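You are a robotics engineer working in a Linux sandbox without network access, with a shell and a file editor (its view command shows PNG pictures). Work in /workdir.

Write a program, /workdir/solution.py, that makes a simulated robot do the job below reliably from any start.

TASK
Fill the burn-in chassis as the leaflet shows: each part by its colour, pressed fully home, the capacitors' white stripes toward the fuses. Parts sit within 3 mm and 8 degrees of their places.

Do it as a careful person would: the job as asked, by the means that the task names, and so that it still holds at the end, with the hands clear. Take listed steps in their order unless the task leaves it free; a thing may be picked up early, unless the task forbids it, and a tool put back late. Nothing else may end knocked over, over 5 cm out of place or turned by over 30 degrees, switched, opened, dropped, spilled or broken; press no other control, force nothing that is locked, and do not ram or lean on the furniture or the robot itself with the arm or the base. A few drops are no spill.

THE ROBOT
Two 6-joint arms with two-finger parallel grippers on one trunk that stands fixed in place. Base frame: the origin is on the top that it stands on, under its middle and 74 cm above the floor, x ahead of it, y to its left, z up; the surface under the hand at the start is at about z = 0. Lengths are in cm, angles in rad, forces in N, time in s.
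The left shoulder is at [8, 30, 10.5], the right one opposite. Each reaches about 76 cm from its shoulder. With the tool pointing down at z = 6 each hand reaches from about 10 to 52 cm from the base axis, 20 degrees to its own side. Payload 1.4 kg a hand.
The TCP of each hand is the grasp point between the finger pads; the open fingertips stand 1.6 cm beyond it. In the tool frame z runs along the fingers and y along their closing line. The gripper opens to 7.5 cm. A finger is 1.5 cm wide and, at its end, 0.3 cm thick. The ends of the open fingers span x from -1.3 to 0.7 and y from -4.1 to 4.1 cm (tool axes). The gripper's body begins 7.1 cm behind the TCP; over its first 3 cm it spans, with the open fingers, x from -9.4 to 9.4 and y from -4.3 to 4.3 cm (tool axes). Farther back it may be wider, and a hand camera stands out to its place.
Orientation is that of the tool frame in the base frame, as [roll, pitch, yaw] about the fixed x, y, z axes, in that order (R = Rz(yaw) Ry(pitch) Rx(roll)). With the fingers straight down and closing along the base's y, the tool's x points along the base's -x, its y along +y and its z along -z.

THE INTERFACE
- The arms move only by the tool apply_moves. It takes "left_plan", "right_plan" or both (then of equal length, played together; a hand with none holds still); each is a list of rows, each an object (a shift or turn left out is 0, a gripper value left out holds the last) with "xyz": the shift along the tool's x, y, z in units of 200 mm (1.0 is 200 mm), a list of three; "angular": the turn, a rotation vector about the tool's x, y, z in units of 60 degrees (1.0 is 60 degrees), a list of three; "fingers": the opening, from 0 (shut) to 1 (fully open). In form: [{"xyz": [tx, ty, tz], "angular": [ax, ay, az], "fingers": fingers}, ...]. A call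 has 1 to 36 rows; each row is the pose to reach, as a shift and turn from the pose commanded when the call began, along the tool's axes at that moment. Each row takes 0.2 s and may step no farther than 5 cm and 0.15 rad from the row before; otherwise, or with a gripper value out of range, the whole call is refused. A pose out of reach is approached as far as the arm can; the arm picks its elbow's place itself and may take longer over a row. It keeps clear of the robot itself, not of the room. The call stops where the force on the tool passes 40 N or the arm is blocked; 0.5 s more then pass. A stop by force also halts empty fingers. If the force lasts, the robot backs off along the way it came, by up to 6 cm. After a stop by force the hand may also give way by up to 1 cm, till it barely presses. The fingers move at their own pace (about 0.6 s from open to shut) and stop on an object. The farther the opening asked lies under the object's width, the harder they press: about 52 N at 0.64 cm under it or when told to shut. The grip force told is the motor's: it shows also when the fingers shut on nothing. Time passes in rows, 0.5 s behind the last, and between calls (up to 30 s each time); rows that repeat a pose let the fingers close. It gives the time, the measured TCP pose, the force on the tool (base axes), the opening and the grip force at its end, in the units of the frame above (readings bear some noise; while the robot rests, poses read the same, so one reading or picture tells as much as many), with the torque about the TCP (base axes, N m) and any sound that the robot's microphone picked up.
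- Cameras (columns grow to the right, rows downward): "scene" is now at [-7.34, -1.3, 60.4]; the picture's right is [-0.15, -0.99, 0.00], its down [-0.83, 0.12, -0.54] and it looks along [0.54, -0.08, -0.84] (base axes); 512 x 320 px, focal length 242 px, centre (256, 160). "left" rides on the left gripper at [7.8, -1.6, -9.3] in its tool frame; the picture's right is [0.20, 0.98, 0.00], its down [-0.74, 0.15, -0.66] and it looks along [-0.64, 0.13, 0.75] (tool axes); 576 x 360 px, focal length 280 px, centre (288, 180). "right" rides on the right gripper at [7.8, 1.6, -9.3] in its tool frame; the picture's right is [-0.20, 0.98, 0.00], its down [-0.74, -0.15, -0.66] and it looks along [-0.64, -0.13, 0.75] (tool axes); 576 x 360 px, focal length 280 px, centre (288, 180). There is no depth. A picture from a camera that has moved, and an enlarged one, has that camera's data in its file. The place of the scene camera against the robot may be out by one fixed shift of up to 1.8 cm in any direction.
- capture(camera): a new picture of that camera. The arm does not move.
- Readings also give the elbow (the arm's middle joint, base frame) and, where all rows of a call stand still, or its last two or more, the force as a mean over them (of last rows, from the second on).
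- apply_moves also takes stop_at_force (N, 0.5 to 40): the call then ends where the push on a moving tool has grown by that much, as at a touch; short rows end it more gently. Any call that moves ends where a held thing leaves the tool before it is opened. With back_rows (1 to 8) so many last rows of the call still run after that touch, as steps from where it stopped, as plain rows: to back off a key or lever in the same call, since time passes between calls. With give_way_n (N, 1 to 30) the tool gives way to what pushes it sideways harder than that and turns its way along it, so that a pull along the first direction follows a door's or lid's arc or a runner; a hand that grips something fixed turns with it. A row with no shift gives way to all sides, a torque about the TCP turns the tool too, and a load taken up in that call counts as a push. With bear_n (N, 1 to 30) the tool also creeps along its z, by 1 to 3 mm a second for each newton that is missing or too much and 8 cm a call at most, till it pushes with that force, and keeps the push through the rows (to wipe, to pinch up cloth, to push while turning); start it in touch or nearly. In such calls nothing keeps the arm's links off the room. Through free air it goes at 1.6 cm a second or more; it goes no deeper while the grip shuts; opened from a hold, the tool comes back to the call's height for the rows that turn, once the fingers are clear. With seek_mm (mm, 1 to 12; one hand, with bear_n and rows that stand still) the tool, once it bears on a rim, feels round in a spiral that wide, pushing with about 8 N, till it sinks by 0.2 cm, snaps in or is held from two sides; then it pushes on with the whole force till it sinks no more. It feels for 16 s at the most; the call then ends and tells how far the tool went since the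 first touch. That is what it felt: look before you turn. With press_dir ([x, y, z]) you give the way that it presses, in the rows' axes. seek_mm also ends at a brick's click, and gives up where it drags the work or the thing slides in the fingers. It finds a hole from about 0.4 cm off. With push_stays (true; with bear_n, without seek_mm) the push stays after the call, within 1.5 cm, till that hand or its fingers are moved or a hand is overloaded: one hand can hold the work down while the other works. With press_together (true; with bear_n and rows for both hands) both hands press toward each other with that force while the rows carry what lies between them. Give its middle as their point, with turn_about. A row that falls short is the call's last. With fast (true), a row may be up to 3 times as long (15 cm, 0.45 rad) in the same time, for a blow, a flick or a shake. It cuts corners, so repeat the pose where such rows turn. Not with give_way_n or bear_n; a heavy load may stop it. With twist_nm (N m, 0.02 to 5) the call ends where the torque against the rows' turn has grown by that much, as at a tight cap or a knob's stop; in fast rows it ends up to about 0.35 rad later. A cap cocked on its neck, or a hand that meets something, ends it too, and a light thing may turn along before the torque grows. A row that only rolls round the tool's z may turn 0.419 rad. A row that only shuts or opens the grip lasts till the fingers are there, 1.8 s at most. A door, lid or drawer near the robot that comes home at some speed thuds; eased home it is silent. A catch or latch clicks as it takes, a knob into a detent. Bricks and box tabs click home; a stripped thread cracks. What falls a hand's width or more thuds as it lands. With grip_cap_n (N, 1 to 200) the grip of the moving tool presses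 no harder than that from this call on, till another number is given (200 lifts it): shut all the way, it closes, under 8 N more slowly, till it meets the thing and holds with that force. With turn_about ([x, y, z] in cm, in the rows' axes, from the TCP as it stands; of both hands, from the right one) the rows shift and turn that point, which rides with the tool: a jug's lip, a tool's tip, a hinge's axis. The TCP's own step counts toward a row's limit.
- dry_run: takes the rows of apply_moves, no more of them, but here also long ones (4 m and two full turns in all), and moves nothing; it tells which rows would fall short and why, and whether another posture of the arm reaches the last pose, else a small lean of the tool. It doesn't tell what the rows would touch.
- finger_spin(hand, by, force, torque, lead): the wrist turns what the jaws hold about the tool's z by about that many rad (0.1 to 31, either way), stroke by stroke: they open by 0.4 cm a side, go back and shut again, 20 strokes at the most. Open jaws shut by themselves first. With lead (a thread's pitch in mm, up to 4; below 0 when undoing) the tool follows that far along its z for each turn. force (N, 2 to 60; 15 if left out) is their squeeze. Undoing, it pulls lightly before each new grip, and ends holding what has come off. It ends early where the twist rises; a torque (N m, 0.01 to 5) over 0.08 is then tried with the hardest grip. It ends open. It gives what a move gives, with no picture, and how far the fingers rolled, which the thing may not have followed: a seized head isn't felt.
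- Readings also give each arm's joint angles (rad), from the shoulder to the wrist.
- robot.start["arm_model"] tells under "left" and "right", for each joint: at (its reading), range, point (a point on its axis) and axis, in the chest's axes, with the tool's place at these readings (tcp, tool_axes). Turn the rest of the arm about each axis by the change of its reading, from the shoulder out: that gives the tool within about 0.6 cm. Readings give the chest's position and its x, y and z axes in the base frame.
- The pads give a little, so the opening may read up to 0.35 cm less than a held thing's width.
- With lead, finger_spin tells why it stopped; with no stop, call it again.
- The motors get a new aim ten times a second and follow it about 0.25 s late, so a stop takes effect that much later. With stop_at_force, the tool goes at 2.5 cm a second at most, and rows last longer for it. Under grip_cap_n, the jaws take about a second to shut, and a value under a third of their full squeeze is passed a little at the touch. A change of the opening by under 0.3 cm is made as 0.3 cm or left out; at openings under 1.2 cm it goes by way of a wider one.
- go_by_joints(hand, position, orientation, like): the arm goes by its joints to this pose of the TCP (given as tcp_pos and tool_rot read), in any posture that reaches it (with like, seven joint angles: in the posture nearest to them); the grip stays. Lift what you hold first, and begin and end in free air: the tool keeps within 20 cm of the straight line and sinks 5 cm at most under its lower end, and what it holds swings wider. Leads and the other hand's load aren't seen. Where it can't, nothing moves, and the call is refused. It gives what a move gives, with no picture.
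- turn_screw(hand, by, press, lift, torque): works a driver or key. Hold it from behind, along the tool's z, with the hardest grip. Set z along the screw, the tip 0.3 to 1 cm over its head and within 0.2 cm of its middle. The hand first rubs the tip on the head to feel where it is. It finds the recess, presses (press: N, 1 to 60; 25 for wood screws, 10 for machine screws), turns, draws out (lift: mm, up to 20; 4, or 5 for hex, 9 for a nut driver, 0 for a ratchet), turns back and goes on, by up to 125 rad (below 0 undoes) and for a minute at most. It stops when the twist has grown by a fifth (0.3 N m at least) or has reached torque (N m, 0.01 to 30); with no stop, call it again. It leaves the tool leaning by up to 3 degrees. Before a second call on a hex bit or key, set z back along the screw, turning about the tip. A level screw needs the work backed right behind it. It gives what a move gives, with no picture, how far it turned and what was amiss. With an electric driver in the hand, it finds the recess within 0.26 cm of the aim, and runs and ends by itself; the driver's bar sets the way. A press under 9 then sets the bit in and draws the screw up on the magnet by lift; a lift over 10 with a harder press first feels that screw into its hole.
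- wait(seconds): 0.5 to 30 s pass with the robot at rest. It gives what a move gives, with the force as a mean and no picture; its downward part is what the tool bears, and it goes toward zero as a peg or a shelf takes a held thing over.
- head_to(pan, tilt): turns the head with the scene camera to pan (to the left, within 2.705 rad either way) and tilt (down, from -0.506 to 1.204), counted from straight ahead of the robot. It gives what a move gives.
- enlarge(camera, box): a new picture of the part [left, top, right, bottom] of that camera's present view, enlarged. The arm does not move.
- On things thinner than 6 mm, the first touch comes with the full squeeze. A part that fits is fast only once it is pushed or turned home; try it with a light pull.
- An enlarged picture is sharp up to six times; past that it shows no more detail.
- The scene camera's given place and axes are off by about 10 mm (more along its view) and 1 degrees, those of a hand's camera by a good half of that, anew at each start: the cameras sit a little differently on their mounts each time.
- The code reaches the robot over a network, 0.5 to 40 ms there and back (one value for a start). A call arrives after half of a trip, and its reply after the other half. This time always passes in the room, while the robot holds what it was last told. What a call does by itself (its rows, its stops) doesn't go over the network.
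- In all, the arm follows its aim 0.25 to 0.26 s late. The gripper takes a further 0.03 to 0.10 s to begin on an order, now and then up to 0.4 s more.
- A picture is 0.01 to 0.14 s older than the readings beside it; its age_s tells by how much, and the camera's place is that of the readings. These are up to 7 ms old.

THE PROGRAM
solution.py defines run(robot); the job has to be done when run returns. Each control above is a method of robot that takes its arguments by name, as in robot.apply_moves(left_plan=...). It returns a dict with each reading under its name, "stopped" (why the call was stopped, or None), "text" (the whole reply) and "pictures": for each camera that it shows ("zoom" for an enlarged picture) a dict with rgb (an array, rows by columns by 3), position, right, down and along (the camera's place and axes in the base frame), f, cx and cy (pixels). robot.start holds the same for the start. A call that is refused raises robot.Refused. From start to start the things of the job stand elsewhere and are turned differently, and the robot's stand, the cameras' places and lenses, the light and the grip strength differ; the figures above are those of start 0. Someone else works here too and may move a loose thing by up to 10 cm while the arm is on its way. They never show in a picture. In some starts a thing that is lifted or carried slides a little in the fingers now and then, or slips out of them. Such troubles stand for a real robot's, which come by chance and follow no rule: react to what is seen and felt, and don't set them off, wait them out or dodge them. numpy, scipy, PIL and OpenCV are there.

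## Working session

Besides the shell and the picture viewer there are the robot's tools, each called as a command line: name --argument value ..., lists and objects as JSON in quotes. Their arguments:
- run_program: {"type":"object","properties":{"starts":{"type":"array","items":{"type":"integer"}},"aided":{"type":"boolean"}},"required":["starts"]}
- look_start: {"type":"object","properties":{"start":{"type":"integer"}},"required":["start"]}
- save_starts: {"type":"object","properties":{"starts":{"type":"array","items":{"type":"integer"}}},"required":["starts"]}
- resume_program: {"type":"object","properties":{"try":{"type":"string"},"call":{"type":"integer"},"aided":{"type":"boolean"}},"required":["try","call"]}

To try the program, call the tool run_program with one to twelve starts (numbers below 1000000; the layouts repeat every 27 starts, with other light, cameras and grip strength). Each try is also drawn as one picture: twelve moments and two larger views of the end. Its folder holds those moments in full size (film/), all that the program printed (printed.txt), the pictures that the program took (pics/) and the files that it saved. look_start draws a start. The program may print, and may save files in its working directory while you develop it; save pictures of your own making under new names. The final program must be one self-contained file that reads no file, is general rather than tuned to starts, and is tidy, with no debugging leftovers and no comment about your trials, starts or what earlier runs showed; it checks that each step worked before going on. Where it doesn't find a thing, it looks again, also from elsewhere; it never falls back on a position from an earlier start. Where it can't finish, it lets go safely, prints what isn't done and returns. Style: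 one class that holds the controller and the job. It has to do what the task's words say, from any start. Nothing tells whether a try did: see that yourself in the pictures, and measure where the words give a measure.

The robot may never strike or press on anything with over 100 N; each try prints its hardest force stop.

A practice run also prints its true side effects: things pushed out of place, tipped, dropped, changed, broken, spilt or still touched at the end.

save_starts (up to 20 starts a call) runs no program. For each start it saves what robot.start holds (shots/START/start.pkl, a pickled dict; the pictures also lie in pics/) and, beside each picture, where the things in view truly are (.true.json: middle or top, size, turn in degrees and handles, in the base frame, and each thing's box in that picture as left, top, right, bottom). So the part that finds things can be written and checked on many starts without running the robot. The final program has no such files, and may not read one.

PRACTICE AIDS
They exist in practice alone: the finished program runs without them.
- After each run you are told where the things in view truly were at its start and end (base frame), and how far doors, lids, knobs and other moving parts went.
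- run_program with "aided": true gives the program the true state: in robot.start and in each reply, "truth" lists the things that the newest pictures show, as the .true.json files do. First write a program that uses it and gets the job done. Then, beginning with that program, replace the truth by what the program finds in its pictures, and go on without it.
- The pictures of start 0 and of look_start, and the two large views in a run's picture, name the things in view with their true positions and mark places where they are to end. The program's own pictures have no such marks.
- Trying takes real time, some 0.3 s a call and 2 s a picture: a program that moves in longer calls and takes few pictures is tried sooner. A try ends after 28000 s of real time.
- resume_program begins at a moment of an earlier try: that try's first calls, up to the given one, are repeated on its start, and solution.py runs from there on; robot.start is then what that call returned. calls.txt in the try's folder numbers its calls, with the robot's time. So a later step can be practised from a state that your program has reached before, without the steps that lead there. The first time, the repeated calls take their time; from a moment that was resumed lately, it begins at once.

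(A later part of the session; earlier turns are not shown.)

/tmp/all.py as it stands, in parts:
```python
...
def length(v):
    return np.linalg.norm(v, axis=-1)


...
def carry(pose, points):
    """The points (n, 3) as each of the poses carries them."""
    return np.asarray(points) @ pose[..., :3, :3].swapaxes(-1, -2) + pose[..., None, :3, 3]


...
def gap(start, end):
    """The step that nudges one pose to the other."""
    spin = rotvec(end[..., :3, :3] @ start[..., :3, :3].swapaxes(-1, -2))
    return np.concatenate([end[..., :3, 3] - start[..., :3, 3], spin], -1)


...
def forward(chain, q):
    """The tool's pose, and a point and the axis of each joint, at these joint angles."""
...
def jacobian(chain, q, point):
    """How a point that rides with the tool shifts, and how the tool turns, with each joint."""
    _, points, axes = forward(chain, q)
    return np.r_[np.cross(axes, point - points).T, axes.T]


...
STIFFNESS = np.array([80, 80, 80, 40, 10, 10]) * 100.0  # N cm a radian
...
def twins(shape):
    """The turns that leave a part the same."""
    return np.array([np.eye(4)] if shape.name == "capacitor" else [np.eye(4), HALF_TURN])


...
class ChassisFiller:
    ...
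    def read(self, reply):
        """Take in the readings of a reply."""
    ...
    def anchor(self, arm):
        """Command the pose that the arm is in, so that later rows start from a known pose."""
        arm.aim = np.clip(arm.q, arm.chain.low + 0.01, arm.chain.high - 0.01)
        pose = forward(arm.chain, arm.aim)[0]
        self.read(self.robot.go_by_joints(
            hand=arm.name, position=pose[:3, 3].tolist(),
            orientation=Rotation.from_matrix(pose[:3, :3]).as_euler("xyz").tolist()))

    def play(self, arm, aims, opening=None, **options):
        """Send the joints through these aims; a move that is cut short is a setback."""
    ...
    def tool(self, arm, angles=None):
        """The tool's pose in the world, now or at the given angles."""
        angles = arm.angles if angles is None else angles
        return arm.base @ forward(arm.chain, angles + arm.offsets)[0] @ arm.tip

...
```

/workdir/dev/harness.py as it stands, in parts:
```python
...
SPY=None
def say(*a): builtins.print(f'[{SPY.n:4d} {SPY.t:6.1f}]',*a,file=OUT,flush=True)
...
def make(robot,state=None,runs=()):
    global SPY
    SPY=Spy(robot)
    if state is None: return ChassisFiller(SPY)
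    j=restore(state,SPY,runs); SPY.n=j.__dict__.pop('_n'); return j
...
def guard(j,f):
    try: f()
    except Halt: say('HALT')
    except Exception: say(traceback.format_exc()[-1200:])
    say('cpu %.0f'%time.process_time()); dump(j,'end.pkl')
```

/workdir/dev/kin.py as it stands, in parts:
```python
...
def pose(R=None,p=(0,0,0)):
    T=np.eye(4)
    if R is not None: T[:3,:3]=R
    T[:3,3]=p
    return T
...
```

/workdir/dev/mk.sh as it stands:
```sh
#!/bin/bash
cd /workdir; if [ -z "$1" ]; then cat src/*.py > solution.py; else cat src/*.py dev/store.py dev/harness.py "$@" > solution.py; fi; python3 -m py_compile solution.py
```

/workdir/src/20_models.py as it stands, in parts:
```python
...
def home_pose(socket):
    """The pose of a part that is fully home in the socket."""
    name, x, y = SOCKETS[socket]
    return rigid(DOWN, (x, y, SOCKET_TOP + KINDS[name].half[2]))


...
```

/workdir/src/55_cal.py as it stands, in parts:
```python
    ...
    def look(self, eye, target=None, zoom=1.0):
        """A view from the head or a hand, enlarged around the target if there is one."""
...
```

run_program --starts '[0,5,3,16,13,8]' --aided true

```text
start 0: the program ran to its end; ended at 238 s after 158 calls; force stops 1, the hardest at 44 N; side effects: burn capacitor0 is still touched; picture: runs/025_start0/film.png
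truly, at the start (base frame, cm): blue plug-in capacitor middle [41.9, 12.6, 2.1], turned 155.0 degrees; brown plug-in capacitor middle [42.6, 25.7, 2.1], turned 135.0 degrees; brown plug-in capacitor middle [43.1, -26.2, 2.1], turned 7.0 degrees; blue plug-in capacitor middle [43.0, -36.1, 2.1], turned 147.0 degrees; orange plug-in relay middle [38.5, 13.0, 3.6], turned -90.0 degrees; orange plug-in relay middle [51.0, 20.1, 2.1], turned -89.0 degrees; orange plug-in relay middle [38.5, -25.0, 3.6], turned -90.0 degrees; red shorting link middle [53.5, -37.7, 1.2], turned 73.0 degrees; red shorting link middle [30.5, -31.5, 3.1], turned -90.0 degrees; yellow blade fuse middle [30.5, -25.0, 3.1], turned -90.0 degrees; blue blade fuse middle [32.0, 9.8, 2.0], turned -179.0 degrees; yellow blade fuse middle [31.3, 26.7, 1.3], turned -123.0 degrees; blue blade fuse middle [26.9, 21.0, 1.3], turned 152.0 degrees; burn-in chassis middle [37.5, -6.0, 2.5], turned -90.0 degrees; burn-in kit board middle [36.5, -6.0, 1.3], turned -90.0 degrees; burn-in leaflet middle [63.5, -13.0, 13.3], turned -90.0 degrees
truly, at the end (base frame, cm): blue plug-in capacitor middle [30.6, 7.5, 7.5], turned -68.0 degrees; brown plug-in capacitor middle [42.6, 25.7, 2.1], turned 135.0 degrees; brown plug-in capacitor middle [43.1, -26.2, 2.1], turned 7.0 degrees; blue plug-in capacitor middle [40.9, -38.3, 2.1], turned -42.0 degrees; orange plug-in relay middle [38.4, 13.1, 3.6], turned -90.0 degrees; orange plug-in relay middle [51.0, 20.1, 2.1], turned -89.0 degrees; orange plug-in relay middle [38.5, -25.0, 3.6], turned -90.0 degrees; red shorting link middle [53.5, -37.7, 1.2], turned 74.0 degrees; red shorting link middle [30.5, -31.5, 3.1], turned -90.0 degrees; yellow blade fuse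 middle [30.5, -25.0, 3.1], turned -90.0 degrees; yellow blade fuse middle [31.3, 26.7, 1.3], turned -123.0 degrees; blue blade fuse middle [26.9, 21.0, 1.3], turned 152.0 degrees; burn-in chassis middle [30.8, -4.3, 3.4], turned -67.0 degrees; burn-in kit board middle [36.5, -6.0, 1.3], turned -90.0 degrees; burn-in leaflet middle [63.5, -13.0, 13.3], turned -90.0 degrees

start 5: the program ran to its end; ended at 528 s after 420 calls; force stops 0; side effects: burn capacitor0 is still touched; picture: runs/025_start5/film.png
truly, at the start (base frame, cm): blue plug-in capacitor middle [50.3, -0.9, 2.1], turned -117.0 degrees; brown plug-in capacitor middle [51.6, 7.0, 2.1], turned -156.0 degrees; brown plug-in capacitor middle [49.9, -35.0, 2.0], turned 170.0 degrees; blue plug-in capacitor middle [41.4, -39.7, 2.0], turned -176.0 degrees; orange plug-in relay middle [38.5, 3.0, 3.6], turned -90.0 degrees; orange plug-in relay middle [38.4, 14.8, 2.1], turned -143.0 degrees; orange plug-in relay middle [38.5, -35.0, 3.6], turned -90.0 degrees; red shorting link middle [46.2, -49.0, 1.4], turned -55.0 degrees; red shorting link middle [34.8, -39.6, 1.4], turned 73.0 degrees; yellow blade fuse middle [30.5, -35.0, 3.1], turned -90.0 degrees; blue blade fuse middle [30.5, 3.0, 3.1], turned -90.0 degrees; yellow blade fuse middle [30.0, 16.8, 1.3], turned -106.0 degrees; blue blade fuse middle [20.0, 3.6, 1.1], turned -145.0 degrees; burn-in chassis middle [37.5, -16.0, 2.5], turned -90.0 degrees; burn-in kit board middle [36.5, -16.0, 1.3], turned -90.0 degrees; burn-in leaflet middle [63.5, -23.0, 13.3], turned -90.0 degrees
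truly, at the end (base frame, cm): blue plug-in capacitor middle [22.3, 4.5, 11.7], turned 112.0 degrees; brown plug-in capacitor middle [51.6, 6.9, 2.1], turned -156.0 degrees; brown plug-in capacitor middle [49.9, -35.0, 2.1], turned 170.0 degrees; blue plug-in capacitor middle [41.4, -39.7, 2.1], turned -176.0 degrees; orange plug-in relay middle [38.4, 14.8, 2.1], turned -143.0 degrees; orange plug-in relay middle [25.0, -45.2, 2.1], turned 172.0 degrees; red shorting link middle [19.1, 13.6, 2.5], turned -43.0 degrees; yellow blade fuse middle [30.5, -4.3, 4.7], turned -86.0 degrees; yellow blade fuse middle [30.0, 16.8, 1.3], turned -106.0 degrees; blue blade fuse middle [19.9, 3.5, 1.1], turned -146.0 degrees; burn-in chassis middle [36.7, -14.6, 2.5], turned -86.0 degrees; burn-in kit board middle [36.5, -16.0, 1.3], turned -90.0 degrees

start 3: the program ran to its end; ended at 559 s after 420 calls; force stops 0; side effects: burn fuse11 is still touched; picture: runs/025_start3/film.png
truly, at the start (base frame, cm): blue plug-in capacitor middle [56.4, 9.2, 1.3], turned 3.0 degrees; brown plug-in capacitor middle [41.9, 15.0, 2.0], turned -13.0 degrees; brown plug-in capacitor middle [46.5, -30.0, 4.2], turned 0.0 degrees; blue plug-in capacitor middle [40.4, -43.4, 2.1], turned -135.0 degrees; orange plug-in relay middle [50.2, -0.5, 2.1], turned -91.0 degrees; orange plug-in relay middle [32.3, 20.6, 2.1], turned -58.0 degrees; orange plug-in relay middle [38.5, -30.0, 3.6], turned -90.0 degrees; red shorting link middle [45.5, -40.7, 1.4], turned -139.0 degrees; red shorting link middle [30.5, -36.5, 3.1], turned -90.0 degrees; yellow blade fuse middle [30.5, -30.0, 3.1], turned -90.0 degrees; blue blade fuse middle [30.5, 8.0, 3.1], turned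 -90.0 degrees; yellow blade fuse middle [30.5, 14.5, 3.1], turned -90.0 degrees; blue blade fuse middle [25.0, 8.0, 3.1], turned -90.0 degrees; burn-in chassis middle [37.5, -11.0, 2.5], turned -90.0 degrees; burn-in kit board middle [36.5, -11.0, 1.3], turned -90.0 degrees; burn-in leaflet middle [63.5, -18.0, 13.3], turned -90.0 degrees
truly, at the end (base frame, cm): blue plug-in capacitor middle [56.4, 9.2, 1.3], turned 3.0 degrees; brown plug-in capacitor middle [41.8, 15.0, 2.0], turned -13.0 degrees; brown plug-in capacitor middle [46.5, -30.0, 4.2], turned 0.0 degrees; blue plug-in capacitor middle [15.9, -7.8, 1.3], turned 109.0 degrees; orange plug-in relay middle [50.2, -0.5, 2.1], turned -91.0 degrees; orange plug-in relay middle [32.2, 20.6, 2.1], turned -58.0 degrees; orange plug-in relay middle [16.0, -34.7, 1.4], turned -60.0 degrees; red shorting link middle [21.9, -24.9, 1.4], turned -146.0 degrees; red shorting link middle [42.9, -21.6, 4.7], turned -94.0 degrees; yellow blade fuse middle [23.6, 20.4, 2.3], turned -154.0 degrees; blue blade fuse middle [30.5, 8.0, 3.1], turned -90.0 degrees; yellow blade fuse middle [32.2, -0.1, 8.7], turned -90.0 degrees; blue blade fuse middle [25.0, 8.0, 3.1], turned -90.0 degrees; burn-in chassis middle [38.5, -10.4, 2.5], turned -94.0 degrees; burn-in kit board middle [36.5, -11.0, 1.3], turned -90.0 degrees; burn-in leaflet middle [63.5, -18.0, 13.3], turned -90.0 degrees

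start 16: the program ran to its end; ended at 422 s after 314 calls; force stops 0; side effects: burn capacitor0 on the floor; picture: runs/025_start16/film.png
truly, at the start (base frame, cm): blue plug-in capacitor middle [45.9, -5.0, 2.0], turned 90.0 degrees; brown plug-in capacitor middle [45.8, 4.0, 2.0], turned -108.0 degrees; brown plug-in capacitor middle [41.5, -40.0, 4.2], turned 0.0 degrees; blue plug-in capacitor middle [38.9, -55.7, 2.1], turned 73.0 degrees; orange plug-in relay middle [30.4, 0.2, 2.6], turned -78.0 degrees; orange plug-in relay middle [37.0, 13.5, 2.1], turned 158.0 degrees; orange plug-in relay middle [44.7, -23.8, 2.1], turned 11.0 degrees; red shorting link middle [38.3, -46.4, 1.4], turned -5.0 degrees; red shorting link middle [25.5, -46.5, 3.1], turned -90.0 degrees; yellow blade fuse middle [25.5, -40.0, 3.1], turned -90.0 degrees; blue blade fuse middle [25.7, -5.3, 3.1], turned 98.0 degrees; yellow blade fuse middle [25.5, 4.5, 3.1], turned -90.0 degrees; blue blade fuse middle [16.6, -1.0, 1.3], turned -163.0 degrees
truly, at the end (base frame, cm): blue plug-in capacitor middle [-67.5, -115.6, -72.7], turned 55.0 degrees; brown plug-in capacitor middle [45.8, 4.0, 2.0], turned -108.0 degrees; brown plug-in capacitor middle [41.5, -40.0, 4.2], turned 0.0 degrees; blue plug-in capacitor middle [38.9, -55.7, 2.1], turned 73.0 degrees; orange plug-in relay middle [30.4, 0.2, 2.6], turned -78.0 degrees; orange plug-in relay middle [27.6, -52.8, 2.9], turned -10.0 degrees; orange plug-in relay middle [44.7, -23.8, 2.1], turned 11.0 degrees; red shorting link middle [38.3, -46.4, 1.4], turned -5.0 degrees; red shorting link middle [17.6, -14.7, 1.4], turned 15.0 degrees; yellow blade fuse middle [18.7, -47.4, 1.3], turned 106.0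 degrees; blue blade fuse middle [23.5, -5.5, 1.3], turned 104.0 degrees; yellow blade fuse middle [25.5, 4.5, 3.1], turned -90.0 degrees; blue blade fuse middle [16.6, -1.0, 1.3], turned -163.0 degrees; burn-in chassis middle [32.6, -21.6, 2.5], turned -90.0 degrees; burn-in kit board middle [31.5, -21.0, 1.3], turned -90.0 degrees

start 13: the program ran to its end; ended at 581 s after 420 calls; force stops 0; side effects: burn link7 is still touched; picture: runs/025_start13/film.png
truly, at the start (base frame, cm): blue plug-in capacitor middle [55.2, 12.8, 1.3], turned 104.0 degrees; brown plug-in capacitor middle [50.6, 28.3, 2.1], turned 151.0 degrees; brown plug-in capacitor middle [49.6, -14.6, 2.1], turned 107.0 degrees; blue plug-in capacitor middle [41.6, -27.3, 2.0], turned 133.0 degrees; orange plug-in relay middle [50.3, 6.7, 2.1], turned -103.0 degrees; orange plug-in relay middle [43.3, 26.7, 2.1], turned -32.0 degrees; orange plug-in relay middle [38.5, -25.0, 3.6], turned -90.0 degrees; red shorting link middle [39.7, -36.6, 1.4], turned 12.0 degrees; red shorting link middle [30.5, -31.5, 3.1], turned -90.0 degrees; yellow blade fuse middle [30.5, -25.0, 3.1], turned -90.0 degrees; blue blade fuse middle [30.5, 13.0, 3.1], turned -90.0 degrees; yellow blade fuse middle [27.0, 19.1, 1.3], turned -143.0 degrees; blue blade fuse middle [21.7, 10.2, 1.3], turned 120.0 degrees; burn-in chassis middle [37.5, -6.0, 2.5], turned -90.0 degrees; burn-in kit board middle [36.5, -6.0, 1.3], turned -90.0 degrees; burn-in leaflet middle [63.5, -13.0, 13.3], turned -90.0 degrees
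truly, at the end (base frame, cm): blue plug-in capacitor middle [42.7, 4.8, 5.8], turned -90.0 degrees; brown plug-in capacitor middle [49.6, -14.6, 2.1], turned 106.0 degrees; orange plug-in relay middle [50.3, 6.7, 2.1], turned -103.0 degrees; orange plug-in relay middle [37.3, -3.3, 5.2], turned -89.0 degrees; orange plug-in relay middle [37.3, 2.1, 5.2], turned -91.0 degrees; red shorting link middle [24.8, -3.4, 14.3], turned 18.0 degrees; red shorting link middle [42.7, -16.8, 4.7], turned 90.0 degrees; yellow blade fuse middle [32.1, 4.8, 4.7], turned 90.0 degrees; blue blade fuse middle [30.5, 13.0, 3.1], turned -90.0 degrees; yellow blade fuse middle [27.0, 19.1, 1.3], turned -143.0 degrees; blue blade fuse middle [21.7, 10.2, 1.3], turned 120.0 degrees; burn-in chassis middle [37.5, -6.0, 2.5], turned -90.0 degrees; burn-in kit board middle [36.5, -6.0, 1.3], turned -90.0 degrees; burn-in leaflet middle [63.5, -13.0, 13.3], turned -90.0 degrees

start 8: the program ran to its end; ended at 573 s after 420 calls; force stops 0; side effects: burn fuse10 is still touched; picture: runs/025_start8/film.png
truly, at the start (base frame, cm): blue plug-in capacitor middle [49.4, 5.5, 2.1], turned -161.0 degrees; brown plug-in capacitor middle [60.9, 10.1, 1.3], turned -37.0 degrees; brown plug-in capacitor middle [44.4, -37.8, 2.0], turned -90.0 degrees; blue plug-in capacitor middle [41.8, -41.7, 2.0], turned 165.0 degrees; orange plug-in relay middle [50.3, -2.5, 2.1], turned -73.0 degrees; orange plug-in relay middle [45.8, 19.4, 2.1], turned -26.0 degrees; orange plug-in relay middle [37.6, -31.9, 3.3], turned 12.0 degrees; red shorting link middle [50.9, -45.2, 1.4], turned -65.0 degrees; red shorting link middle [30.5, -41.5, 3.1], turned -90.0 degrees;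 yellow blade fuse middle [30.5, -35.0, 3.1], turned -90.0 degrees; blue blade fuse middle [30.2, 14.2, 1.3], turned -7.0 degrees; yellow blade fuse middle [30.7, 19.0, 1.3], turned -112.0 degrees; blue blade fuse middle [21.4, 7.9, 1.3], turned 43.0 degrees; burn-in chassis middle [37.5, -16.0, 2.5], turned -90.0 degrees; burn-in kit board middle [36.5, -16.0, 1.3], turned -90.0 degrees; burn-in leaflet middle [63.5, -23.0, 13.3], turned -90.0 degrees
truly, at the end (base frame, cm): blue plug-in capacitor middle [11.9, -28.2, 1.2], turned -35.0 degrees; brown plug-in capacitor middle [60.9, 10.1, 1.3], turned -37.0 degrees; brown plug-in capacitor middle [44.4, -37.8, 2.0], turned -90.0 degrees; blue plug-in capacitor middle [41.8, -41.7, 2.0], turned 165.0 degrees; orange plug-in relay middle [50.3, -2.4, 2.1], turned -73.0 degrees; orange plug-in relay middle [25.8, -15.4, 2.2], turned -176.0 degrees; orange plug-in relay middle [34.6, -31.2, 2.2], turned -23.0 degrees; red shorting link middle [50.9, -45.2, 1.4], turned -65.0 degrees; red shorting link middle [24.6, -45.6, 1.4], turned 100.0 degrees; yellow blade fuse middle [33.5, -3.3, 4.8], turned -92.0 degrees; blue blade fuse middle [33.5, -8.3, 6.4], turned 88.0 degrees; yellow blade fuse middle [30.7, 18.9, 1.3], turned -112.0 degrees; blue blade fuse middle [21.4, 7.9, 1.3], turned 43.0 degrees; burn-in chassis middle [38.6, -14.2, 2.5], turned -92.0 degrees; burn-in kit board middle [36.5, -16.0, 1.3], turned -90.0 degrees; burn-in leaflet middle [63.5, -23.0, 13.3], turned -90.0 degrees
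```

```bash
cd /workdir; tail -3 /tmp/mon.txt; sort -k4 -n /tmp/mon.txt | tail -1; cut -c1-170 runs/025_start0/out.txt | grep -v "^\[.*\]        err\|prepared"
```

```text
22:30:53 Mem: 3984 684 3160 13 367 3299 0.07 0.15 0.11 1/135 5706
22:31:23 Mem: 3984 347 3513 13 352 3637 0.04 0.13 0.11 2/129 5736
22:31:53 Mem: 3984 355 3618 13 239 3629 0.02 0.12 0.10 2/128 5754
22:19:52 Mem: 3984 1862 1980 13 368 2121 0.07 0.16 0.09 1/159 5534
[  29    9.7] survey 13
[  72  102.0] PICK C1 right blue [  5.92 -29.85   2.04] cost 1.39 onward 1.23 lean-105 roll -30 at [0.86 0.   1.03] tilt 17 open 4.1
[  74  109.8]   located blue fuse [  4.01 -31.96   2.49] [-0.67  0.4  -0.62] m 0.52 err [  9.12 -47.53   0.13]
[  74  109.8] ** Setback C1 the part does not lie as it seemed to
[  80  114.9] survey 13
[  80  114.9] PICK C1 left blue [ 4.79 18.98  2.01] cost 4.36 onward 2.70 lean  90 roll 135 at [0.89 0.   1.45] tilt 6 open 3.1
[  82  119.7]   located blue capacitor [ 4.66 18.92  2.15] [-0.43 -0.9  -0.01] m 1.04 err [ 0.08 -0.07  0.05]
[  89  128.1]   closed left w 2.38 lean  75 roll 135 at [0.86 0.   1.35] miss [-0.03 -0.    0.17]
[  91  130.0]   held lean  76 roll 136 at [ 0.88 -0.01  1.31] score 1.05 share 0.93 moved 0.10
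[  91  130.0] PASS left cost 2.75
[  91  130.0]   meeting [-0.57 -0.42  0.68  0.07  0.78 -1.77] lean 150 roll  90 at [-0.98  0.    1.71] room 0.57
[  93  133.6]   held lean  76 roll 134 at [ 0.9  -0.03  1.28] score 1.06 share 0.91 moved 0.11
[  95  139.7]   offered [-0.24  0.05 -0.03  0.47 -0.2  -0.16]
[  97  141.1]   offered [-0.03  0.03  0.01 -0.25 -0.21 -0.45]
[ 103  148.2]   closed right w 2.36 lean 150 roll  90 at [-1.15  0.    1.57] miss [0.16 0.09 0.14]
[ 105  149.9] ** Setback C1 the pose is out of reach
[ 105  149.9] ** Setback in backing off: the pose is out of reach
[ 107  151.8]   held lean 149 roll  90 at [-1.11  0.01  1.55] score 0.46 share 0.93 moved 0.06
[ 107  151.8] PASS right cost 1.65
[ 108  156.9]   meeting [ 0.39 -0.91  1.28 -1.6  -0.86 -0.2 ] lean  18 roll   0 at [0.61 0.   1.77] room 0.79
[ 110  160.1]   held lean 149 roll  88 at [-1.14  0.    1.59] score 0.49 share 0.91 moved 0.08
[ 112  163.9]   offered [-0.03  0.34  0.08  1.12  4.91  0.42]
[ 114  165.3]   offered [-0.05 -0.02  0.   -0.24 -0.21 -0.28]
[ 119  171.5]   closed left w 2.41 lean  18 roll  -0 at [0.69 0.   1.71] miss [-0.08  0.01  0.09]
[ 123  175.5]   held lean  19 roll   1 at [ 0.69 -0.01  1.79] score 0.59 share 0.89 moved 0.11
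[ 124  181.1] SEAT C1 left lean  19 roll   1 at [ 0.69 -0.01  1.79]
[ 127  185.7]   held lean  19 roll   0 at [ 0.67 -0.    1.81] score 0.67 share 0.97 moved 0.05
[ 130  188.4]     pins [-0.79  0.95  6.87  0.44 -0.11  0.32] grip [0.65 0.   1.85] err [ 0.02 -0.02  0.09]
[ 133  190.5]     pins [ 1.05 -0.93  6.98 -0.05 -0.38  0.78] grip [0.65 0.   1.85] err [-0.01  0.01  0.1 ]
[ 136  192.6]     pins [-0.04  0.45  1.    0.69  0.25  0.27] grip [0.66 0.   1.83] err [0.01 0.02 0.1 ]
[ 139  194.6]     pins [ 0.98 -0.83  7.45 -0.05 -0.47  0.76] grip [0.65 0.   1.85] err [-0.02  0.02  0.05]
[ 140  197.0]   press 12
[ 142  200.3]     pins [-0.66 -0.08 -7.13  1.11  1.53  0.31] grip [0.66 0.   1.83] err [ 0.1  -0.05  0.09]
[ 143  201.3]   press 27
[ 145  205.6]   proud 0.16 kin -0.06 err [ 0.1   0.1  -0.06]
[ 146  206.6]   press 31
[ 148  211.1]   proud 0.17 kin -0.03 err [ 0.1   0.1  -0.06]
[ 149  212.0]   press 34
[ 151  216.8]   proud 0.18 kin 0.00 err [ 0.    0.1  -0.06]
[ 151  216.8] ** Setback C1 the part does not go home
[ 152  218.8]   press -8
[ 153  221.7]   press -16
[ 154  225.2]   press -24
[ 155  229.3]   press -32
[ 156  233.8] ** Setback in backing off: the part is stuck
[ 156  233.8] PUT left
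[ 157  237.7]   !! apply_moves stopped in row 16 (left hand): the force on the tool passed its limit at 44 N (the readings are from after the stop); the commanded pose is
[ 158  238.4] Traceback (most recent call last):
  File "solution.py", line 2092, in guard
    try: f()
         ~^^
  File "solution.py", line 2164, in go
    one(j,s)
    ~~~^^^^^
  File "solution.py", line 2179, in one
    if a.held: j.put_down(a); j.survey()
               ~~~~~~~~~~^^^
  File "solution.py", line 2113, in g
    r=f(self,*a,**k)
  File "solution.py", line 1776, in put_down
    self.travel(arm, angles[0, best])
    ~~~~~~~~~~~^^^^^^^^^^^^^^^^^^^^^^
  File "solution.py", line 1315, in travel
    self.drive(arm, np.repeat(vias, 2, axis=0)[:-1], opening)
    ~~~~~~~~~~^^^^^^^^^^^^^^^^^^^^^^^^^^^^^^^^^^^^^^^^^^^^^^^
  File "solution.py", line 1203, in drive
    self.play(arm, aims + [aim + push], opening)
    ~~~~~~~~~^^^^^^^^^^^^^^^^^^^^^^^^^^^^^^^^^^^
  File "solution.py", line 1192, in play
    raise RuntimeError(reply["stopped"] or "the arm fell short")
RuntimeError: stopped in row 16 (left hand): the force on the tool passed its limit at 44 N (the readings are from after the stop); the commanded pose is now the measured

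[ 158  238.4] cpu 20
```

```bash
cd /workdir && for s in 5 3 16 8; do echo == $s; grep "PICK\|PASS\|SEAT\|DONE\|\*\*\|!!\|PUT\|NOPLAN\|proud\|Error" runs/025_start$s/out.txt | cut -c1-135 | sed 's/cost \([0-9.]*\) onward/c\1 o/; s/Setback//' | cut -c2-5,14-; done
```

```text
== 5
  72 PICK F1 right yellow [ -6.77 -19.07   3.61] c0.03 o 0.00 lean   0 roll -90 at [0.   0.   1.45] tilt 3 open 2.6
  83 SEAT F1 right lean   0 roll  89 at [-0.04 -0.04  1.3 ]
 119   proud 0.43 kin 0.13 err [ 0.1  -0.1  -0.16]
 122   proud 0.24 kin 0.00 err [ 0.1   0.   -0.06]
 125   proud 0.25 kin 0.02 err [ 0.1   0.   -0.06]
 125 **  F1 the part does not go home
 128 SEAT F1 right lean  -1 roll  89 at [-0.12 -0.04  1.27]
 160   proud -0.00 kin -0.15 err [ 0.   -0.1   0.04]
 164   proud 0.01 kin 2.75 err [ 0.   -0.1   0.04]
 164 DONE F1 err [ 0.   -0.1   0.04]
 164 PICK C1 right blue [12.39 15.24  2.27] c2.97 o 2.32 lean -75 roll-105 at [0.86 0.   0.87] tilt 25 open 4.1
 176 PASS right cost 2.29
 189 **  C1 the pose is out of reach
 192 SEAT C1 left lean  37 roll -30 at [1.21 0.   2.12]
 218   proud 0.37 kin -0.07 err [-0.2   0.1  -0.26]
 221   proud 0.37 kin -0.09 err [-0.2   0.1  -0.26]
 224   proud 0.37 kin -0.08 err [-0.2   0.1  -0.26]
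 224 **  C1 the part does not go home
 229 **  in backing off: the part is stuck
 230 SEAT C1 left lean  33 roll -35 at [1.17 0.04 2.36]
 236 **  C1 the sockets are not seen
 237 PUT left
 254 PICK K1 right orange [  0.9  -18.85   4.39] c0.01 o 0.00 lean   0 roll 180 at [0.  0.  1.3] tilt 1 open 4.4
 266 SEAT K1 right lean   1 roll   0 at [0.01 0.01 1.27]
 272 **  K1 the sockets are not seen
 274 SEAT K1 right lean   1 roll   0 at [0.02 0.01 1.29]
 280 **  K1 the sockets are not seen
 282 SEAT K1 right lean   1 roll   0 at [0.01 0.01 1.3 ]
 288 **  K1 the sockets are not seen
 289 PUT right
 306 PICK J1 right red [  7.88 -33.21   1.72] c3.43 o 3.14 lean  75 roll 180 at [0.56 0.   1.25] tilt 15 open 4.7
 318 PASS right cost 2.88
 334 PASS left cost 2.05
 336 **  J1 the part is not seen in the fingers
 337 **  J1 the part is not seen in the fingers
 338 **  J1 the part is not seen in the fingers
 338 PUT left
 354 PICK F2 right blue [-6.98 18.99  3.88] c0.08 o 0.04 lean  15 roll  90 at [0.13 0.   1.29] tilt 14 open 2.6
 366 SEAT F2 right lean  -1 roll  90 at [-0.3  -0.    0.99]
 372 **  F2 the sockets are not seen
 374 SEAT F2 right lean  -1 roll  90 at [-0.31 -0.01  1.01]
 380 **  F2 the sockets are not seen
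 382 SEAT F2 right lean  -1 roll  90 at [-0.3  -0.01  1.01]
 388 **  F2 the sockets are not seen
 389 PUT right
 403 PICK C1 right blue [-24.92  16.39   1.55] c2.70 o 2.52 lean  75 roll -45 at [0.86 0.   1.33] tilt 17 open 4.1
 415 PASS right cost 2.33
== 3
  73 PICK J1 right red [ -7.   -25.42   4.05] c0.03 o 0.02 lean   0 roll 180 at [0.   0.   0.87] tilt 0 open 4.7
  84 SEAT J1 right lean   2 roll  -0 at [-0.03  0.01  0.92]
  96   proud 0.10 kin -0.01 err [ 0.1   0.   -0.01]
 100   proud 0.15 kin 2.93 err [ 0.1   0.   -0.01]
 100 DONE J1 err [ 0.1   0.   -0.01]
 100 PICK F1 right yellow [ -6.91 -19.     3.73] c0.04 o 0.03 lean   0 roll  90 at [0.  0.  1.3] tilt 1 open 2.6
 112 SEAT F1 right lean  -0 roll -90 at [-0.16  0.    1.55]
 142   proud 0.30 kin -0.00 err [ 0.1   0.   -0.06]
 145   proud 0.28 kin -0.00 err [ 0.1   0.   -0.06]
 148   proud 0.24 kin -0.02 err [ 0.1   0.   -0.06]
 148 **  F1 the part does not go home
 153 **  in backing off: the part is stuck
 154 SEAT F1 right lean  -7 roll  90 at [-0.3   0.01  1.62]
 172 **  F1 the sockets are not seen
 177 SEAT F1 right lean  -6 roll  90 at [-0.29  0.    1.63]
 183 **  F1 the sockets are not seen
 183 **  in backing off: the pose is out of reach
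 183 PUT right
 195 PICK C1 right blue [  3.03 -32.16   1.9 ] c1.69 o 1.55 lean -90 roll -90 at [0.89 0.   0.8 ] tilt 2 open 4.1
 207 PASS right cost 1.65
 221 **  C1 the pose is out of reach
 221 **  in backing off: the pose is out of reach
 223 SEAT C1 left lean  18 roll  -0 at [ 0.68 -0.01  1.7 ]
 230 **  C1 the sockets are not seen
 232 SEAT C1 left lean  18 roll  -0 at [ 0.67 -0.    1.72]
 238 **  C1 the sockets are not seen
 239 PUT left
 251 PICK K1 right orange [  1.13 -19.03   4.09] c0.06 o 0.04 lean  15 roll 180 at [0.  0.  1.1] tilt 15 open 4.4
 263 SEAT K1 right lean  14 roll-180 at [-0.2   0.    0.94]
 269 **  K1 the sockets are not seen
 271 SEAT K1 right lean  16 roll   0 at [-0.21 -0.01  0.94]
 277 **  K1 the sockets are not seen
 279 SEAT K1 right lean  15 roll   0 at [-0.21 -0.01  0.95]
 285 **  K1 the sockets are not seen
 286 PUT right
 299 PICK J2 right red [  7.77 -29.22   1.27] c6.13 o 5.24 lean -75 roll   0 at [0.56 0.   1.15] tilt 15 open 3.7
 308 **  J2 the fingers did not get round the part
 315 PICK J2 right red [  7.63 -29.51   1.44] c6.59 o 4.73 lean -75 roll 180 at [0.  0.  1.3] tilt 17 open 3.7
 327 PASS right cost 4.96
 345 PASS left cost 2.66
 363 PASS right cost 2.59
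 379 **  J2 the part is not seen in the fingers
 382 **  J2 the part is not seen in the fingers
 382 PUT left
 394 PICK F1 left yellow [-6.87 25.52  3.66] c0.07 o 0.06 lean   0 roll  90 at [0.   0.   1.45] tilt 1 open 2.6
 405 SEAT F1 left lean  -1 roll -90 at [-0.01  0.01  1.26]
 411 **  F1 the sockets are not seen
 413 SEAT F1 left lean  -1 roll -90 at [-0.01  0.01  1.23]
 419 **  F1 the sockets are not seen
== 16
  73 PICK J1 right red [ -6.9  -25.49   3.89] c0.03 o 0.01 lean   0 roll -90 at [0.  0.  1.1] tilt 2 open 2.8
  85 SEAT J1 right lean   0 roll -90 at [-0.    0.    0.83]
 103   proud 0.61 kin 0.59 err [ 0.    0.   -0.61]
 106   proud 0.54 kin 0.49 err [ 0.    0.   -0.51]
 109   proud 0.48 kin 0.41 err [ 0.1   0.   -0.41]
 109 **  J1 the part does not go home
 113 SEAT J1 right lean  -3 roll -90 at [-0.12 -0.02  1.01]
 119 **  J1 the sockets are not seen
 121 SEAT J1 right lean  -5 roll -90 at [-0.14 -0.03  1.06]
 127 **  J1 the sockets are not seen
 128 PUT right
 140 PICK F1 right yellow [ -6.81 -19.06   3.62] c0.06 o 0.02 lean   0 roll  90 at [0.   0.   1.45] tilt 4 open 2.6
 150 SEAT F1 right lean  -0 roll  90 at [-0.   -0.05  1.53]
 156 **  F1 the sockets are not seen
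 158 SEAT F1 right lean  -0 roll  89 at [-0.06 -0.06  1.62]
 164 **  F1 the sockets are not seen
 166 SEAT F1 right lean   0 roll  89 at [-0.08 -0.06  1.64]
 172 **  F1 the sockets are not seen
 173 PUT right
 186 PICK C1 left blue [13.03 16.03  2.98] c1.78 o 1.59 lean-150 roll  30 at [0.44 0.   1.57] tilt 33 open 4.1
 201 PASS left cost 1.88
 218 SEAT C1 right lean   3 roll  -1 at [ 0.13 -0.02  2.58]
 225 **  C1 the sockets are not seen
 227 SEAT C1 right lean   2 roll  -1 at [ 0.11 -0.01  2.6 ]
 233 **  C1 the sockets are not seen
 235 SEAT C1 right lean   3 roll  -1 at [ 0.1  -0.02  2.62]
 244 **  C1 the sockets are not seen
 245 PUT right
 256 PICK K1 left orange [ 4.88 35.07  2.03] c1.10 o 1.09 lean -90 roll 180 at [0.68 0.   1.3 ] tilt 0 open 4.4
 267 PASS left cost 1.09
 283 SEAT K1 right lean   2 roll -91 at [-0.02  0.01  2.02]
 289 **  K1 the sockets are not seen
 291 SEAT K1 right lean  -0 roll  90 at [0.04 0.   1.94]
 297 **  K1 the sockets are not seen
 299 SEAT K1 right lean  -1 roll  90 at [ 0.03 -0.    1.97]
 302 **  K1 the part cannot be seated with this grip
 302 PUT right
== 8
  71 PICK F1 right yellow [ -7.05 -18.85   4.  ] c0.03 o 0.02 lean   0 roll  90 at [0.   0.   1.45] tilt 2 open 2.6
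  82 SEAT F1 right lean  -0 roll  89 at [ 0.09 -0.02  1.5 ]
  97   proud 0.35 kin 0.16 err [ 0.1  -0.1  -0.16]
 100   proud 0.35 kin 0.15 err [ 0.1  -0.1  -0.16]
 103   proud 0.24 kin 0.05 err [ 0.1   0.   -0.06]
 103 **  F1 the part does not go home
 105 SEAT F1 right lean  -1 roll  90 at [ 0.04 -0.01  1.47]
 137   proud 0.03 kin -0.11 err [ 0.    0.   -0.06]
 141   proud 0.04 kin 2.70 err [ 0.    0.   -0.06]
 141 DONE F1 err [ 0.    0.   -0.06]
 141 PICK C1 left blue [11.73 21.07  2.48] c3.09 o 1.74 lean 120 roll 180 at [-0.77  0.    1.89] tilt 28 open 3.1
 154 PASS left cost 1.69
 169 SEAT C1 right lean  17 roll  91 at [0.83 0.03 1.79]
 195   proud 0.12 kin 0.01 err [-0.1   0.   -0.06]
 198   proud 0.13 kin 0.01 err [-0.1   0.   -0.06]
 201   proud 0.13 kin 0.00 err [-0.1   0.   -0.06]
 201 **  C1 the part does not go home
 206 **  in backing off: the part is stuck
 207 SEAT C1 right lean  16 roll  92 at [0.79 0.02 1.81]
 213 **  C1 the sockets are not seen
 218 **  in backing off: the part is stuck
 219 SEAT C1 right lean  16 roll  92 at [0.78 0.02 1.81]
 225 **  C1 the sockets are not seen
 230 **  in backing off: the part is stuck
 230 PUT right
 245 PICK K1 left orange [ 7.98 34.83  2.37] c1.09 o 1.09 lean -90 roll 180 at [0.68 0.   0.8 ] tilt 1 open 4.4
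 257 PASS left cost 1.21
 273 SEAT K1 right lean  -1 roll  90 at [-0.08 -0.01  1.83]
 279 **  K1 the sockets are not seen
 281 SEAT K1 right lean  -1 roll  90 at [-0.04  0.02  1.77]
 287 **  K1 the sockets are not seen
 289 SEAT K1 right lean  -1 roll  90 at [-0.04  0.02  1.77]
 295 **  K1 the sockets are not seen
 296 PUT right
 308 PICK J1 right red [ -6.95 -25.43   4.03] c0.03 o 0.02 lean   0 roll  90 at [0.  0.  1.6] tilt 1 open 2.8
 318 SEAT J1 right lean  -2 roll  90 at [0.12 0.02 1.19]
 324 **  J1 the sockets are not seen
 326 SEAT J1 right lean   2 roll  90 at [0.04 0.01 1.27]
 332 **  J1 the sockets are not seen
 334 SEAT J1 right lean   0 roll  90 at [0.05 0.01 1.25]
 340 **  J1 the sockets are not seen
 341 PUT right
 354 PICK F2 left blue [-7.06 30.83  1.19] c2.14 o 1.14 lean -90 roll   0 at [0.5 0.  1.3] tilt 4 open 4.6
 365 PASS left cost 2.17
 377 **  F2 the fingers did not get round the part
 381 PASS left cost 1.99
 398 SEAT F2 right lean  21 roll -90 at [ 0.35 -0.05  1.67]
 404 **  F2 the sockets are not seen
 406 SEAT F2 right lean  24 roll  91 at [ 0.51 -0.01  1.41]
```

```bash
cd /workdir && f(){ awk -v a=$2 -v b=$3 '{n=substr($0,2,4)+0} n>=a&&n<=b' runs/025_start$1/out.txt | grep -v "\]        err" | cut -c2-5,14-150; }; f 16 85 120; echo; f 5 83 164; echo; f 5 192 224; grep "DONE\|proud\|\*\*" runs/025_start13/out.txt | cut -c2-5,14-120
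```

```text
  85   held lean   0 roll -90 at [-0.    0.    0.83] score 0.39 share 0.93 moved 0.08
  85 SEAT J1 right lean   0 roll -90 at [-0.    0.    0.83]
  88   held lean  -1 roll -90 at [-0.09 -0.02  0.95] score 0.39 share 0.93 moved 0.20
  91     pins [-3.34  0.92  6.31  0.13  1.12  0.19] grip [-0.06 -0.01  0.88] err [ 0.11 -0.01  0.12]
  94     pins [ 2.13 -0.42  5.69 -0.27 -0.1   0.23] grip [-0.07 -0.01  0.91] err [ 0.11 -0.03  0.06]
  97     pins [ 1.19 -0.5   5.86 -0.53 -0.1   1.53] grip [-0.07 -0.01  0.9 ] err [ 0.12 -0.03  0.08]
  98   press 12
 100     pins [-0.31 -0.47 -8.37  0.11  2.62  0.55] grip [-0.08 -0.01  0.92] err [ 0.06 -0.05  0.05]
 101   press 27
 103   proud 0.61 kin 0.59 err [ 0.    0.   -0.61]
 104   press 31
 106   proud 0.54 kin 0.49 err [ 0.    0.   -0.51]
 107   press 34
 109   proud 0.48 kin 0.41 err [ 0.1   0.   -0.41]
 109 ** Setback J1 the part does not go home
 110   press -8
 111   press -16
 113   held lean  -3 roll -90 at [-0.12 -0.02  1.01] score 0.45 share 0.93 moved 0.16
 113 SEAT J1 right lean  -3 roll -90 at [-0.12 -0.02  1.01]
 116   held lean  -3 roll -90 at [-0.13 -0.02  1.03] score 0.44 share 0.90 moved 0.03
 119 ** Setback J1 the sockets are not seen

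  83   held lean   0 roll  89 at [-0.04 -0.04  1.3 ] score 0.60 share 1.00 moved 0.10
  83 SEAT F1 right lean   0 roll  89 at [-0.04 -0.04  1.3 ]
  86   held lean  -0 roll  89 at [-0.1  -0.06  1.35] score 0.58 share 1.00 moved 0.08
  89     pins [-1.15 -3.02  8.74 -1.64  1.72 -0.47] grip [-0.04 -0.02  1.28] err [ 0.04  0.05 -0.03]
  92     pins [ 1.06  1.54  6.67 -0.02  1.01 -0.61] grip [-0.04 -0.02  1.25] err [0.04 0.05 0.07]
  95     pins [ 0.57  0.74  4.41 -1.17  1.68 -0.63] grip [-0.02 -0.02  1.26] err [0.01 0.01 0.04]
  96   press 12
  98     pins [ 0.28  0.22  0.83 -2.22  2.47 -0.5 ] grip [-0.02 -0.02  1.25] err [ 0.1  -0.01  0.08]
 101     pins [ 1.34  2.16  3.38 -0.44  1.52 -0.55] grip [-0.03 -0.02  1.24] err [ 0.08  0.03 -0.06]
 104     pins [-0.78 -1.1   6.4  -1.49  1.99  0.42] grip [-0.02 -0.01  1.24] err [ 0.08  0.03 -0.06]
 107     pins [ 0.77  1.59  6.36 -0.11  1.33 -0.51] grip [-0.02 -0.02  1.21] err [0.12 0.06 0.04]
 110     pins [ 1.4   0.53  6.45 -0.32  0.99 -1.4 ] grip [-0.04 -0.02  1.24] err [ 0.07  0.06 -0.06]
 113     pins [ 0.32  1.17  6.05 -0.73  1.43 -1.4 ] grip [-0.04 -0.02  1.26] err [ 0.08  0.04 -0.1 ]
 114   press 12
 116     pins [-0.63  0.38 -6.02 -2.67  3.   -0.49] grip [-0.02 -0.02  1.21] err [ 0.13  0.02 -0.01]
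 117   press 27
 119   proud 0.43 kin 0.13 err [ 0.1  -0.1  -0.16]
 120   press 31
 122   proud 0.24 kin 0.00 err [ 0.1   0.   -0.06]
 123   press 34
 125   proud 0.25 kin 0.02 err [ 0.1   0.   -0.06]
 125 ** Setback F1 the part does not go home
 126   press -8
 128   held lean  -1 roll  89 at [-0.12 -0.04  1.27] score 0.50 share 0.86 moved 0.16
 128 SEAT F1 right lean  -1 roll  89 at [-0.12 -0.04  1.27]
 131   held lean  -1 roll  89 at [-0.14 -0.04  1.31] score 0.52 share 0.88 moved 0.06
 134     pins [ -0.94   0.11 -10.35  -1.18   2.11   0.31] grip [-0.09 -0.02  1.21] err [-0.03 -0.05  0.06]
 137     pins [-0.88 -0.05 -9.97 -1.27  1.96 -0.33] grip [-0.08 -0.02  1.18] err [-0.03 -0.07  0.1 ]
 140     pins [ -0.8   -0.07 -10.38  -1.47   1.77   0.76] grip [-0.1  -0.02  1.22] err [-0.03 -0.06  0.06]
 143     pins [ -0.82  -0.03 -10.12  -1.07   1.52  -0.39] grip [-0.09 -0.02  1.2 ] err [-0.04 -0.07  0.09]
 146     pins [ -0.76   0.05 -10.4   -0.93   1.43   0.77] grip [-0.1  -0.02  1.23] err [-0.03 -0.07  0.06]
 149     pins [-0.7   0.04 -9.95 -0.3   1.07 -0.5 ] grip [-0.07 -0.02  1.18] err [-0.04 -0.09  0.1 ]
 152     pins [-0.67 -0.08 -9.86 -0.37  1.2   0.57] grip [-0.07 -0.02  1.18] err [-0.03 -0.1   0.11]
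 155   press 12
 157     pins [-0.65 -0.1  -9.89 -0.4   1.03 -0.34] grip [-0.06 -0.01  1.18] err [-0.03 -0.1   0.11]
 158   press 27
 160   proud -0.00 kin -0.15 err [ 0.   -0.1   0.04]
 164   proud 0.01 kin 2.75 err [ 0.   -0.1   0.04]
 164 DONE F1 err [ 0.   -0.1   0.04]
 164 PICK C1 right blue [12.39 15.24  2.27] cost 2.97 onward 2.32 lean -75 roll-105 at [0.86 0.   0.87] tilt 25 open 4.1

 192   held lean  37 roll -30 at [1.21 0.   2.12] score 0.79 share 0.96 moved 0.29
 192 SEAT C1 left lean  37 roll -30 at [1.21 0.   2.12]
 195   held lean  37 roll -30 at [1.14 0.03 2.31] score 0.63 share 0.87 moved 0.21
 198     pins [-0.75  0.08  6.48  0.32  0.99 -0.28] grip [1.13 0.02 2.32] err [-0.03 -0.11 -0.05]
 201     pins [-0.06  0.98  6.5   0.79  0.76 -1.04] grip [1.13 0.02 2.32] err [ 0.03 -0.04 -0.05]
 204     pins [-0.69 -0.09  6.56  0.25  1.11 -0.2 ] grip [1.13 0.02 2.32] err [-0.02 -0.02 -0.04]
 207     pins [ 0.85  0.37  6.78  0.61  0.46 -1.11] grip [1.13 0.02 2.32] err [ 0.   -0.09 -0.02]
 210     pins [ 0.   -0.76  6.73  0.15  1.04 -0.17] grip [1.13 0.02 2.34] err [ 0.04 -0.08 -0.03]
 211   press 12
 213     pins [ 0.1  -0.14 -3.67  0.92  1.75 -0.11] grip [1.13 0.02 2.32] err [-0.02 -0.05 -0.07]
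 216   press 27
 218   proud 0.37 kin -0.07 err [-0.2   0.1  -0.26]
 219   press 31
 221   proud 0.37 kin -0.09 err [-0.2   0.1  -0.26]
 222   press 34
 224   proud 0.37 kin -0.08 err [-0.2   0.1  -0.26]
 224 ** Setback C1 the part does not go home
  99 ** Setback C1 the pose is out of reach
 132   proud 0.14 kin 0.05 err [ 0.1   0.   -0.06]
 135   proud 0.11 kin 0.01 err [ 0.1   0.   -0.06]
 139 ** Setback C1 the sockets are not seen
 161 ** Setback K1 the part cannot be seated with this grip
 254   proud 0.06 kin -0.05 err [ 0.1  -0.   -0.05]
 258   proud 0.05 kin 2.75 err [ 0.1  -0.   -0.05]
 258 DONE K1 err [ 0.1  -0.   -0.05]
 286   proud 0.47 kin 0.30 err [ 0.1   0.   -0.41]
 289   proud 0.31 kin 0.16 err [ 0.1   0.   -0.21]
 292   proud 0.11 kin -0.03 err [ 0.1   0.   -0.01]
 296   proud 0.08 kin 3.30 err [ 0.1   0.   -0.01]
 296 DONE J1 err [ 0.1   0.   -0.01]
 331   proud 0.07 kin -0.07 err [0.1  0.   0.04]
 335   proud 0.09 kin 2.90 err [0.1  0.   0.04]
 335 DONE F1 err [0.1  0.   0.04]
 364 ** Setback K2 the pose is out of reach
 364 ** Setback in backing off: the pose is out of reach
 394   proud 0.13 kin 0.06 err [ 0.1   0.   -0.05]
 397   proud 0.06 kin -0.04 err [ 0.1   0.   -0.05]
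 401   proud 0.08 kin 2.97 err [ 0.1   0.   -0.05]
 401 DONE K2 err [ 0.1   0.   -0.05]
```

```bash
cd /workdir && ls runs/025_start16/*.pkl | tr '\n' ' '; cat > dev/x1.py <<'E'
def run(robot):
    j=make(robot,'025_start16/s85.pkl'); SPY.n=100; j.read(robot.start); arm=j.arms[1]; j.anchor(arm)
    home=home_pose('J1'); arm.held.pose=arm.held.pose@twins(arm.held.shape)[np.argmin([length(gap(home,j.tool(arm)@arm.held.pose@t)[3:]) for t in twins(arm.held.shape)])]
    def rep(tag):
        t=[t for t in SPY.truth if 'link' in t['name'] and t['centre'][2]>4]
        say(tag,'kin',gap(home,j.tool(arm)@arm.held.pose)*[10,10,10,57,57,57],'F',arm.force,'M',SPY.last['right_ft_torque'],'e',(arm.aim-arm.q)*1e3,[(x['centre'],x['yaw'],x['tilt']) for x in t])
    def go():
        rep('start'); a0=arm.aim.copy()
        point=carry(forward(arm.chain,arm.q)[0]@arm.held.pose,arm.held.shape.tips).mean(0); give=-jacobian(arm.chain,arm.q,point)[2]/STIFFNESS; say('give',give*1e3,'q',arm.q)
        last=0
        for f in (6,12,18,24,30,30,30,34,38):
            j.play(arm,a0+np.r_[np.linspace(last,f,3)[1:],[f]*4][:,None]*give); last=f; rep(f)
        j.look(arm); rep('seen')
        j.play(arm,a0+np.linspace(last,0,6)[:,None]*give); j.look(arm); rep('off')
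    guard(j,go)
E
dev/mk.sh dev/x1.py
```

```text
runs/025_start16/end.pkl runs/025_start16/s113.pkl runs/025_start16/s121.pkl runs/025_start16/s128.pkl runs/025_start16/s140.pkl runs/025_start16/s150.pkl runs/025_start16/s158.pkl runs/025_start16/s166.pkl runs/025_start16/s173.pkl runs/025_start16/s186.pkl runs/025_start16/s201.pkl runs/025_start16/s218.pkl runs/025_start16/s227.pkl runs/025_start16/s235.pkl runs/025_start16/s245.pkl runs/025_start16/s256.pkl runs/025_start16/s267.pkl runs/025_start16/s283.pkl runs/025_start16/s291.pkl runs/025_start16/s299.pkl runs/025_start16/s302.pkl runs/025_start16/s73.pkl runs/025_start16/s85.pkl runs/025_start16/vis.pkl 
```

resume_program --try "025_start16" --call 100 --aided true

```text
start 16: the program ran to its end; ended at 157 s after 11 calls; force stops 0; side effects: burn link8 is still touched; picture: runs/026_start16/film.png
truly, at the start (base frame, cm): blue plug-in capacitor middle [45.9, -5.0, 2.0], turned 90.0 degrees; brown plug-in capacitor middle [45.8, 4.0, 2.0], turned -108.0 degrees; brown plug-in capacitor middle [41.5, -40.0, 4.2], turned 0.0 degrees; blue plug-in capacitor middle [38.9, -55.7, 2.1], turned 73.0 degrees; orange plug-in relay middle [30.4, 0.2, 2.6], turned -78.0 degrees; orange plug-in relay middle [37.0, 13.5, 2.1], turned 158.0 degrees; orange plug-in relay middle [44.7, -23.8, 2.1], turned 11.0 degrees; red shorting link middle [38.3, -46.4, 1.4], turned -5.0 degrees; red shorting link middle [25.5, -46.5, 3.1], turned -90.0 degrees; yellow blade fuse middle [25.5, -40.0, 3.1], turned -90.0 degrees; blue blade fuse middle [25.7, -5.3, 3.1], turned 98.0 degrees; yellow blade fuse middle [25.5, 4.5, 3.1], turned -90.0 degrees; blue blade fuse middle [16.6, -1.0, 1.3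], turned -163.0 degrees
truly, at the end (base frame, cm): blue plug-in capacitor middle [45.9, -5.0, 2.0], turned 90.0 degrees; brown plug-in capacitor middle [45.8, 4.0, 2.0], turned -108.0 degrees; brown plug-in capacitor middle [41.5, -40.0, 4.2], turned 0.0 degrees; orange plug-in relay middle [30.4, 0.2, 2.6], turned -78.0 degrees; orange plug-in relay middle [37.0, 13.5, 2.1], turned 158.0 degrees; orange plug-in relay middle [44.7, -23.8, 2.1], turned 11.0 degrees; red shorting link middle [38.3, -46.4, 1.4], turned -5.0 degrees; red shorting link middle [37.8, -31.8, 5.3], turned -90.0 degrees; yellow blade fuse middle [25.5, -40.0, 3.1], turned -90.0 degrees; blue blade fuse middle [25.7, -5.2, 3.0], turned 98.0 degrees; yellow blade fuse middle [25.5, 4.5, 3.1], turned -90.0 degrees; blue blade fuse middle [16.6, -1.0, 1.3], turned -163.0 degrees; burn-in chassis middle [32.5, -21.0, 2.5], turned -90.0 degrees; burn-in kit board middle [31.5, -21.0, 1.3], turned -90.0 degrees; burn-in leaflet middle [58.5, -28.0, 13.3], turned -90.0 degrees
```

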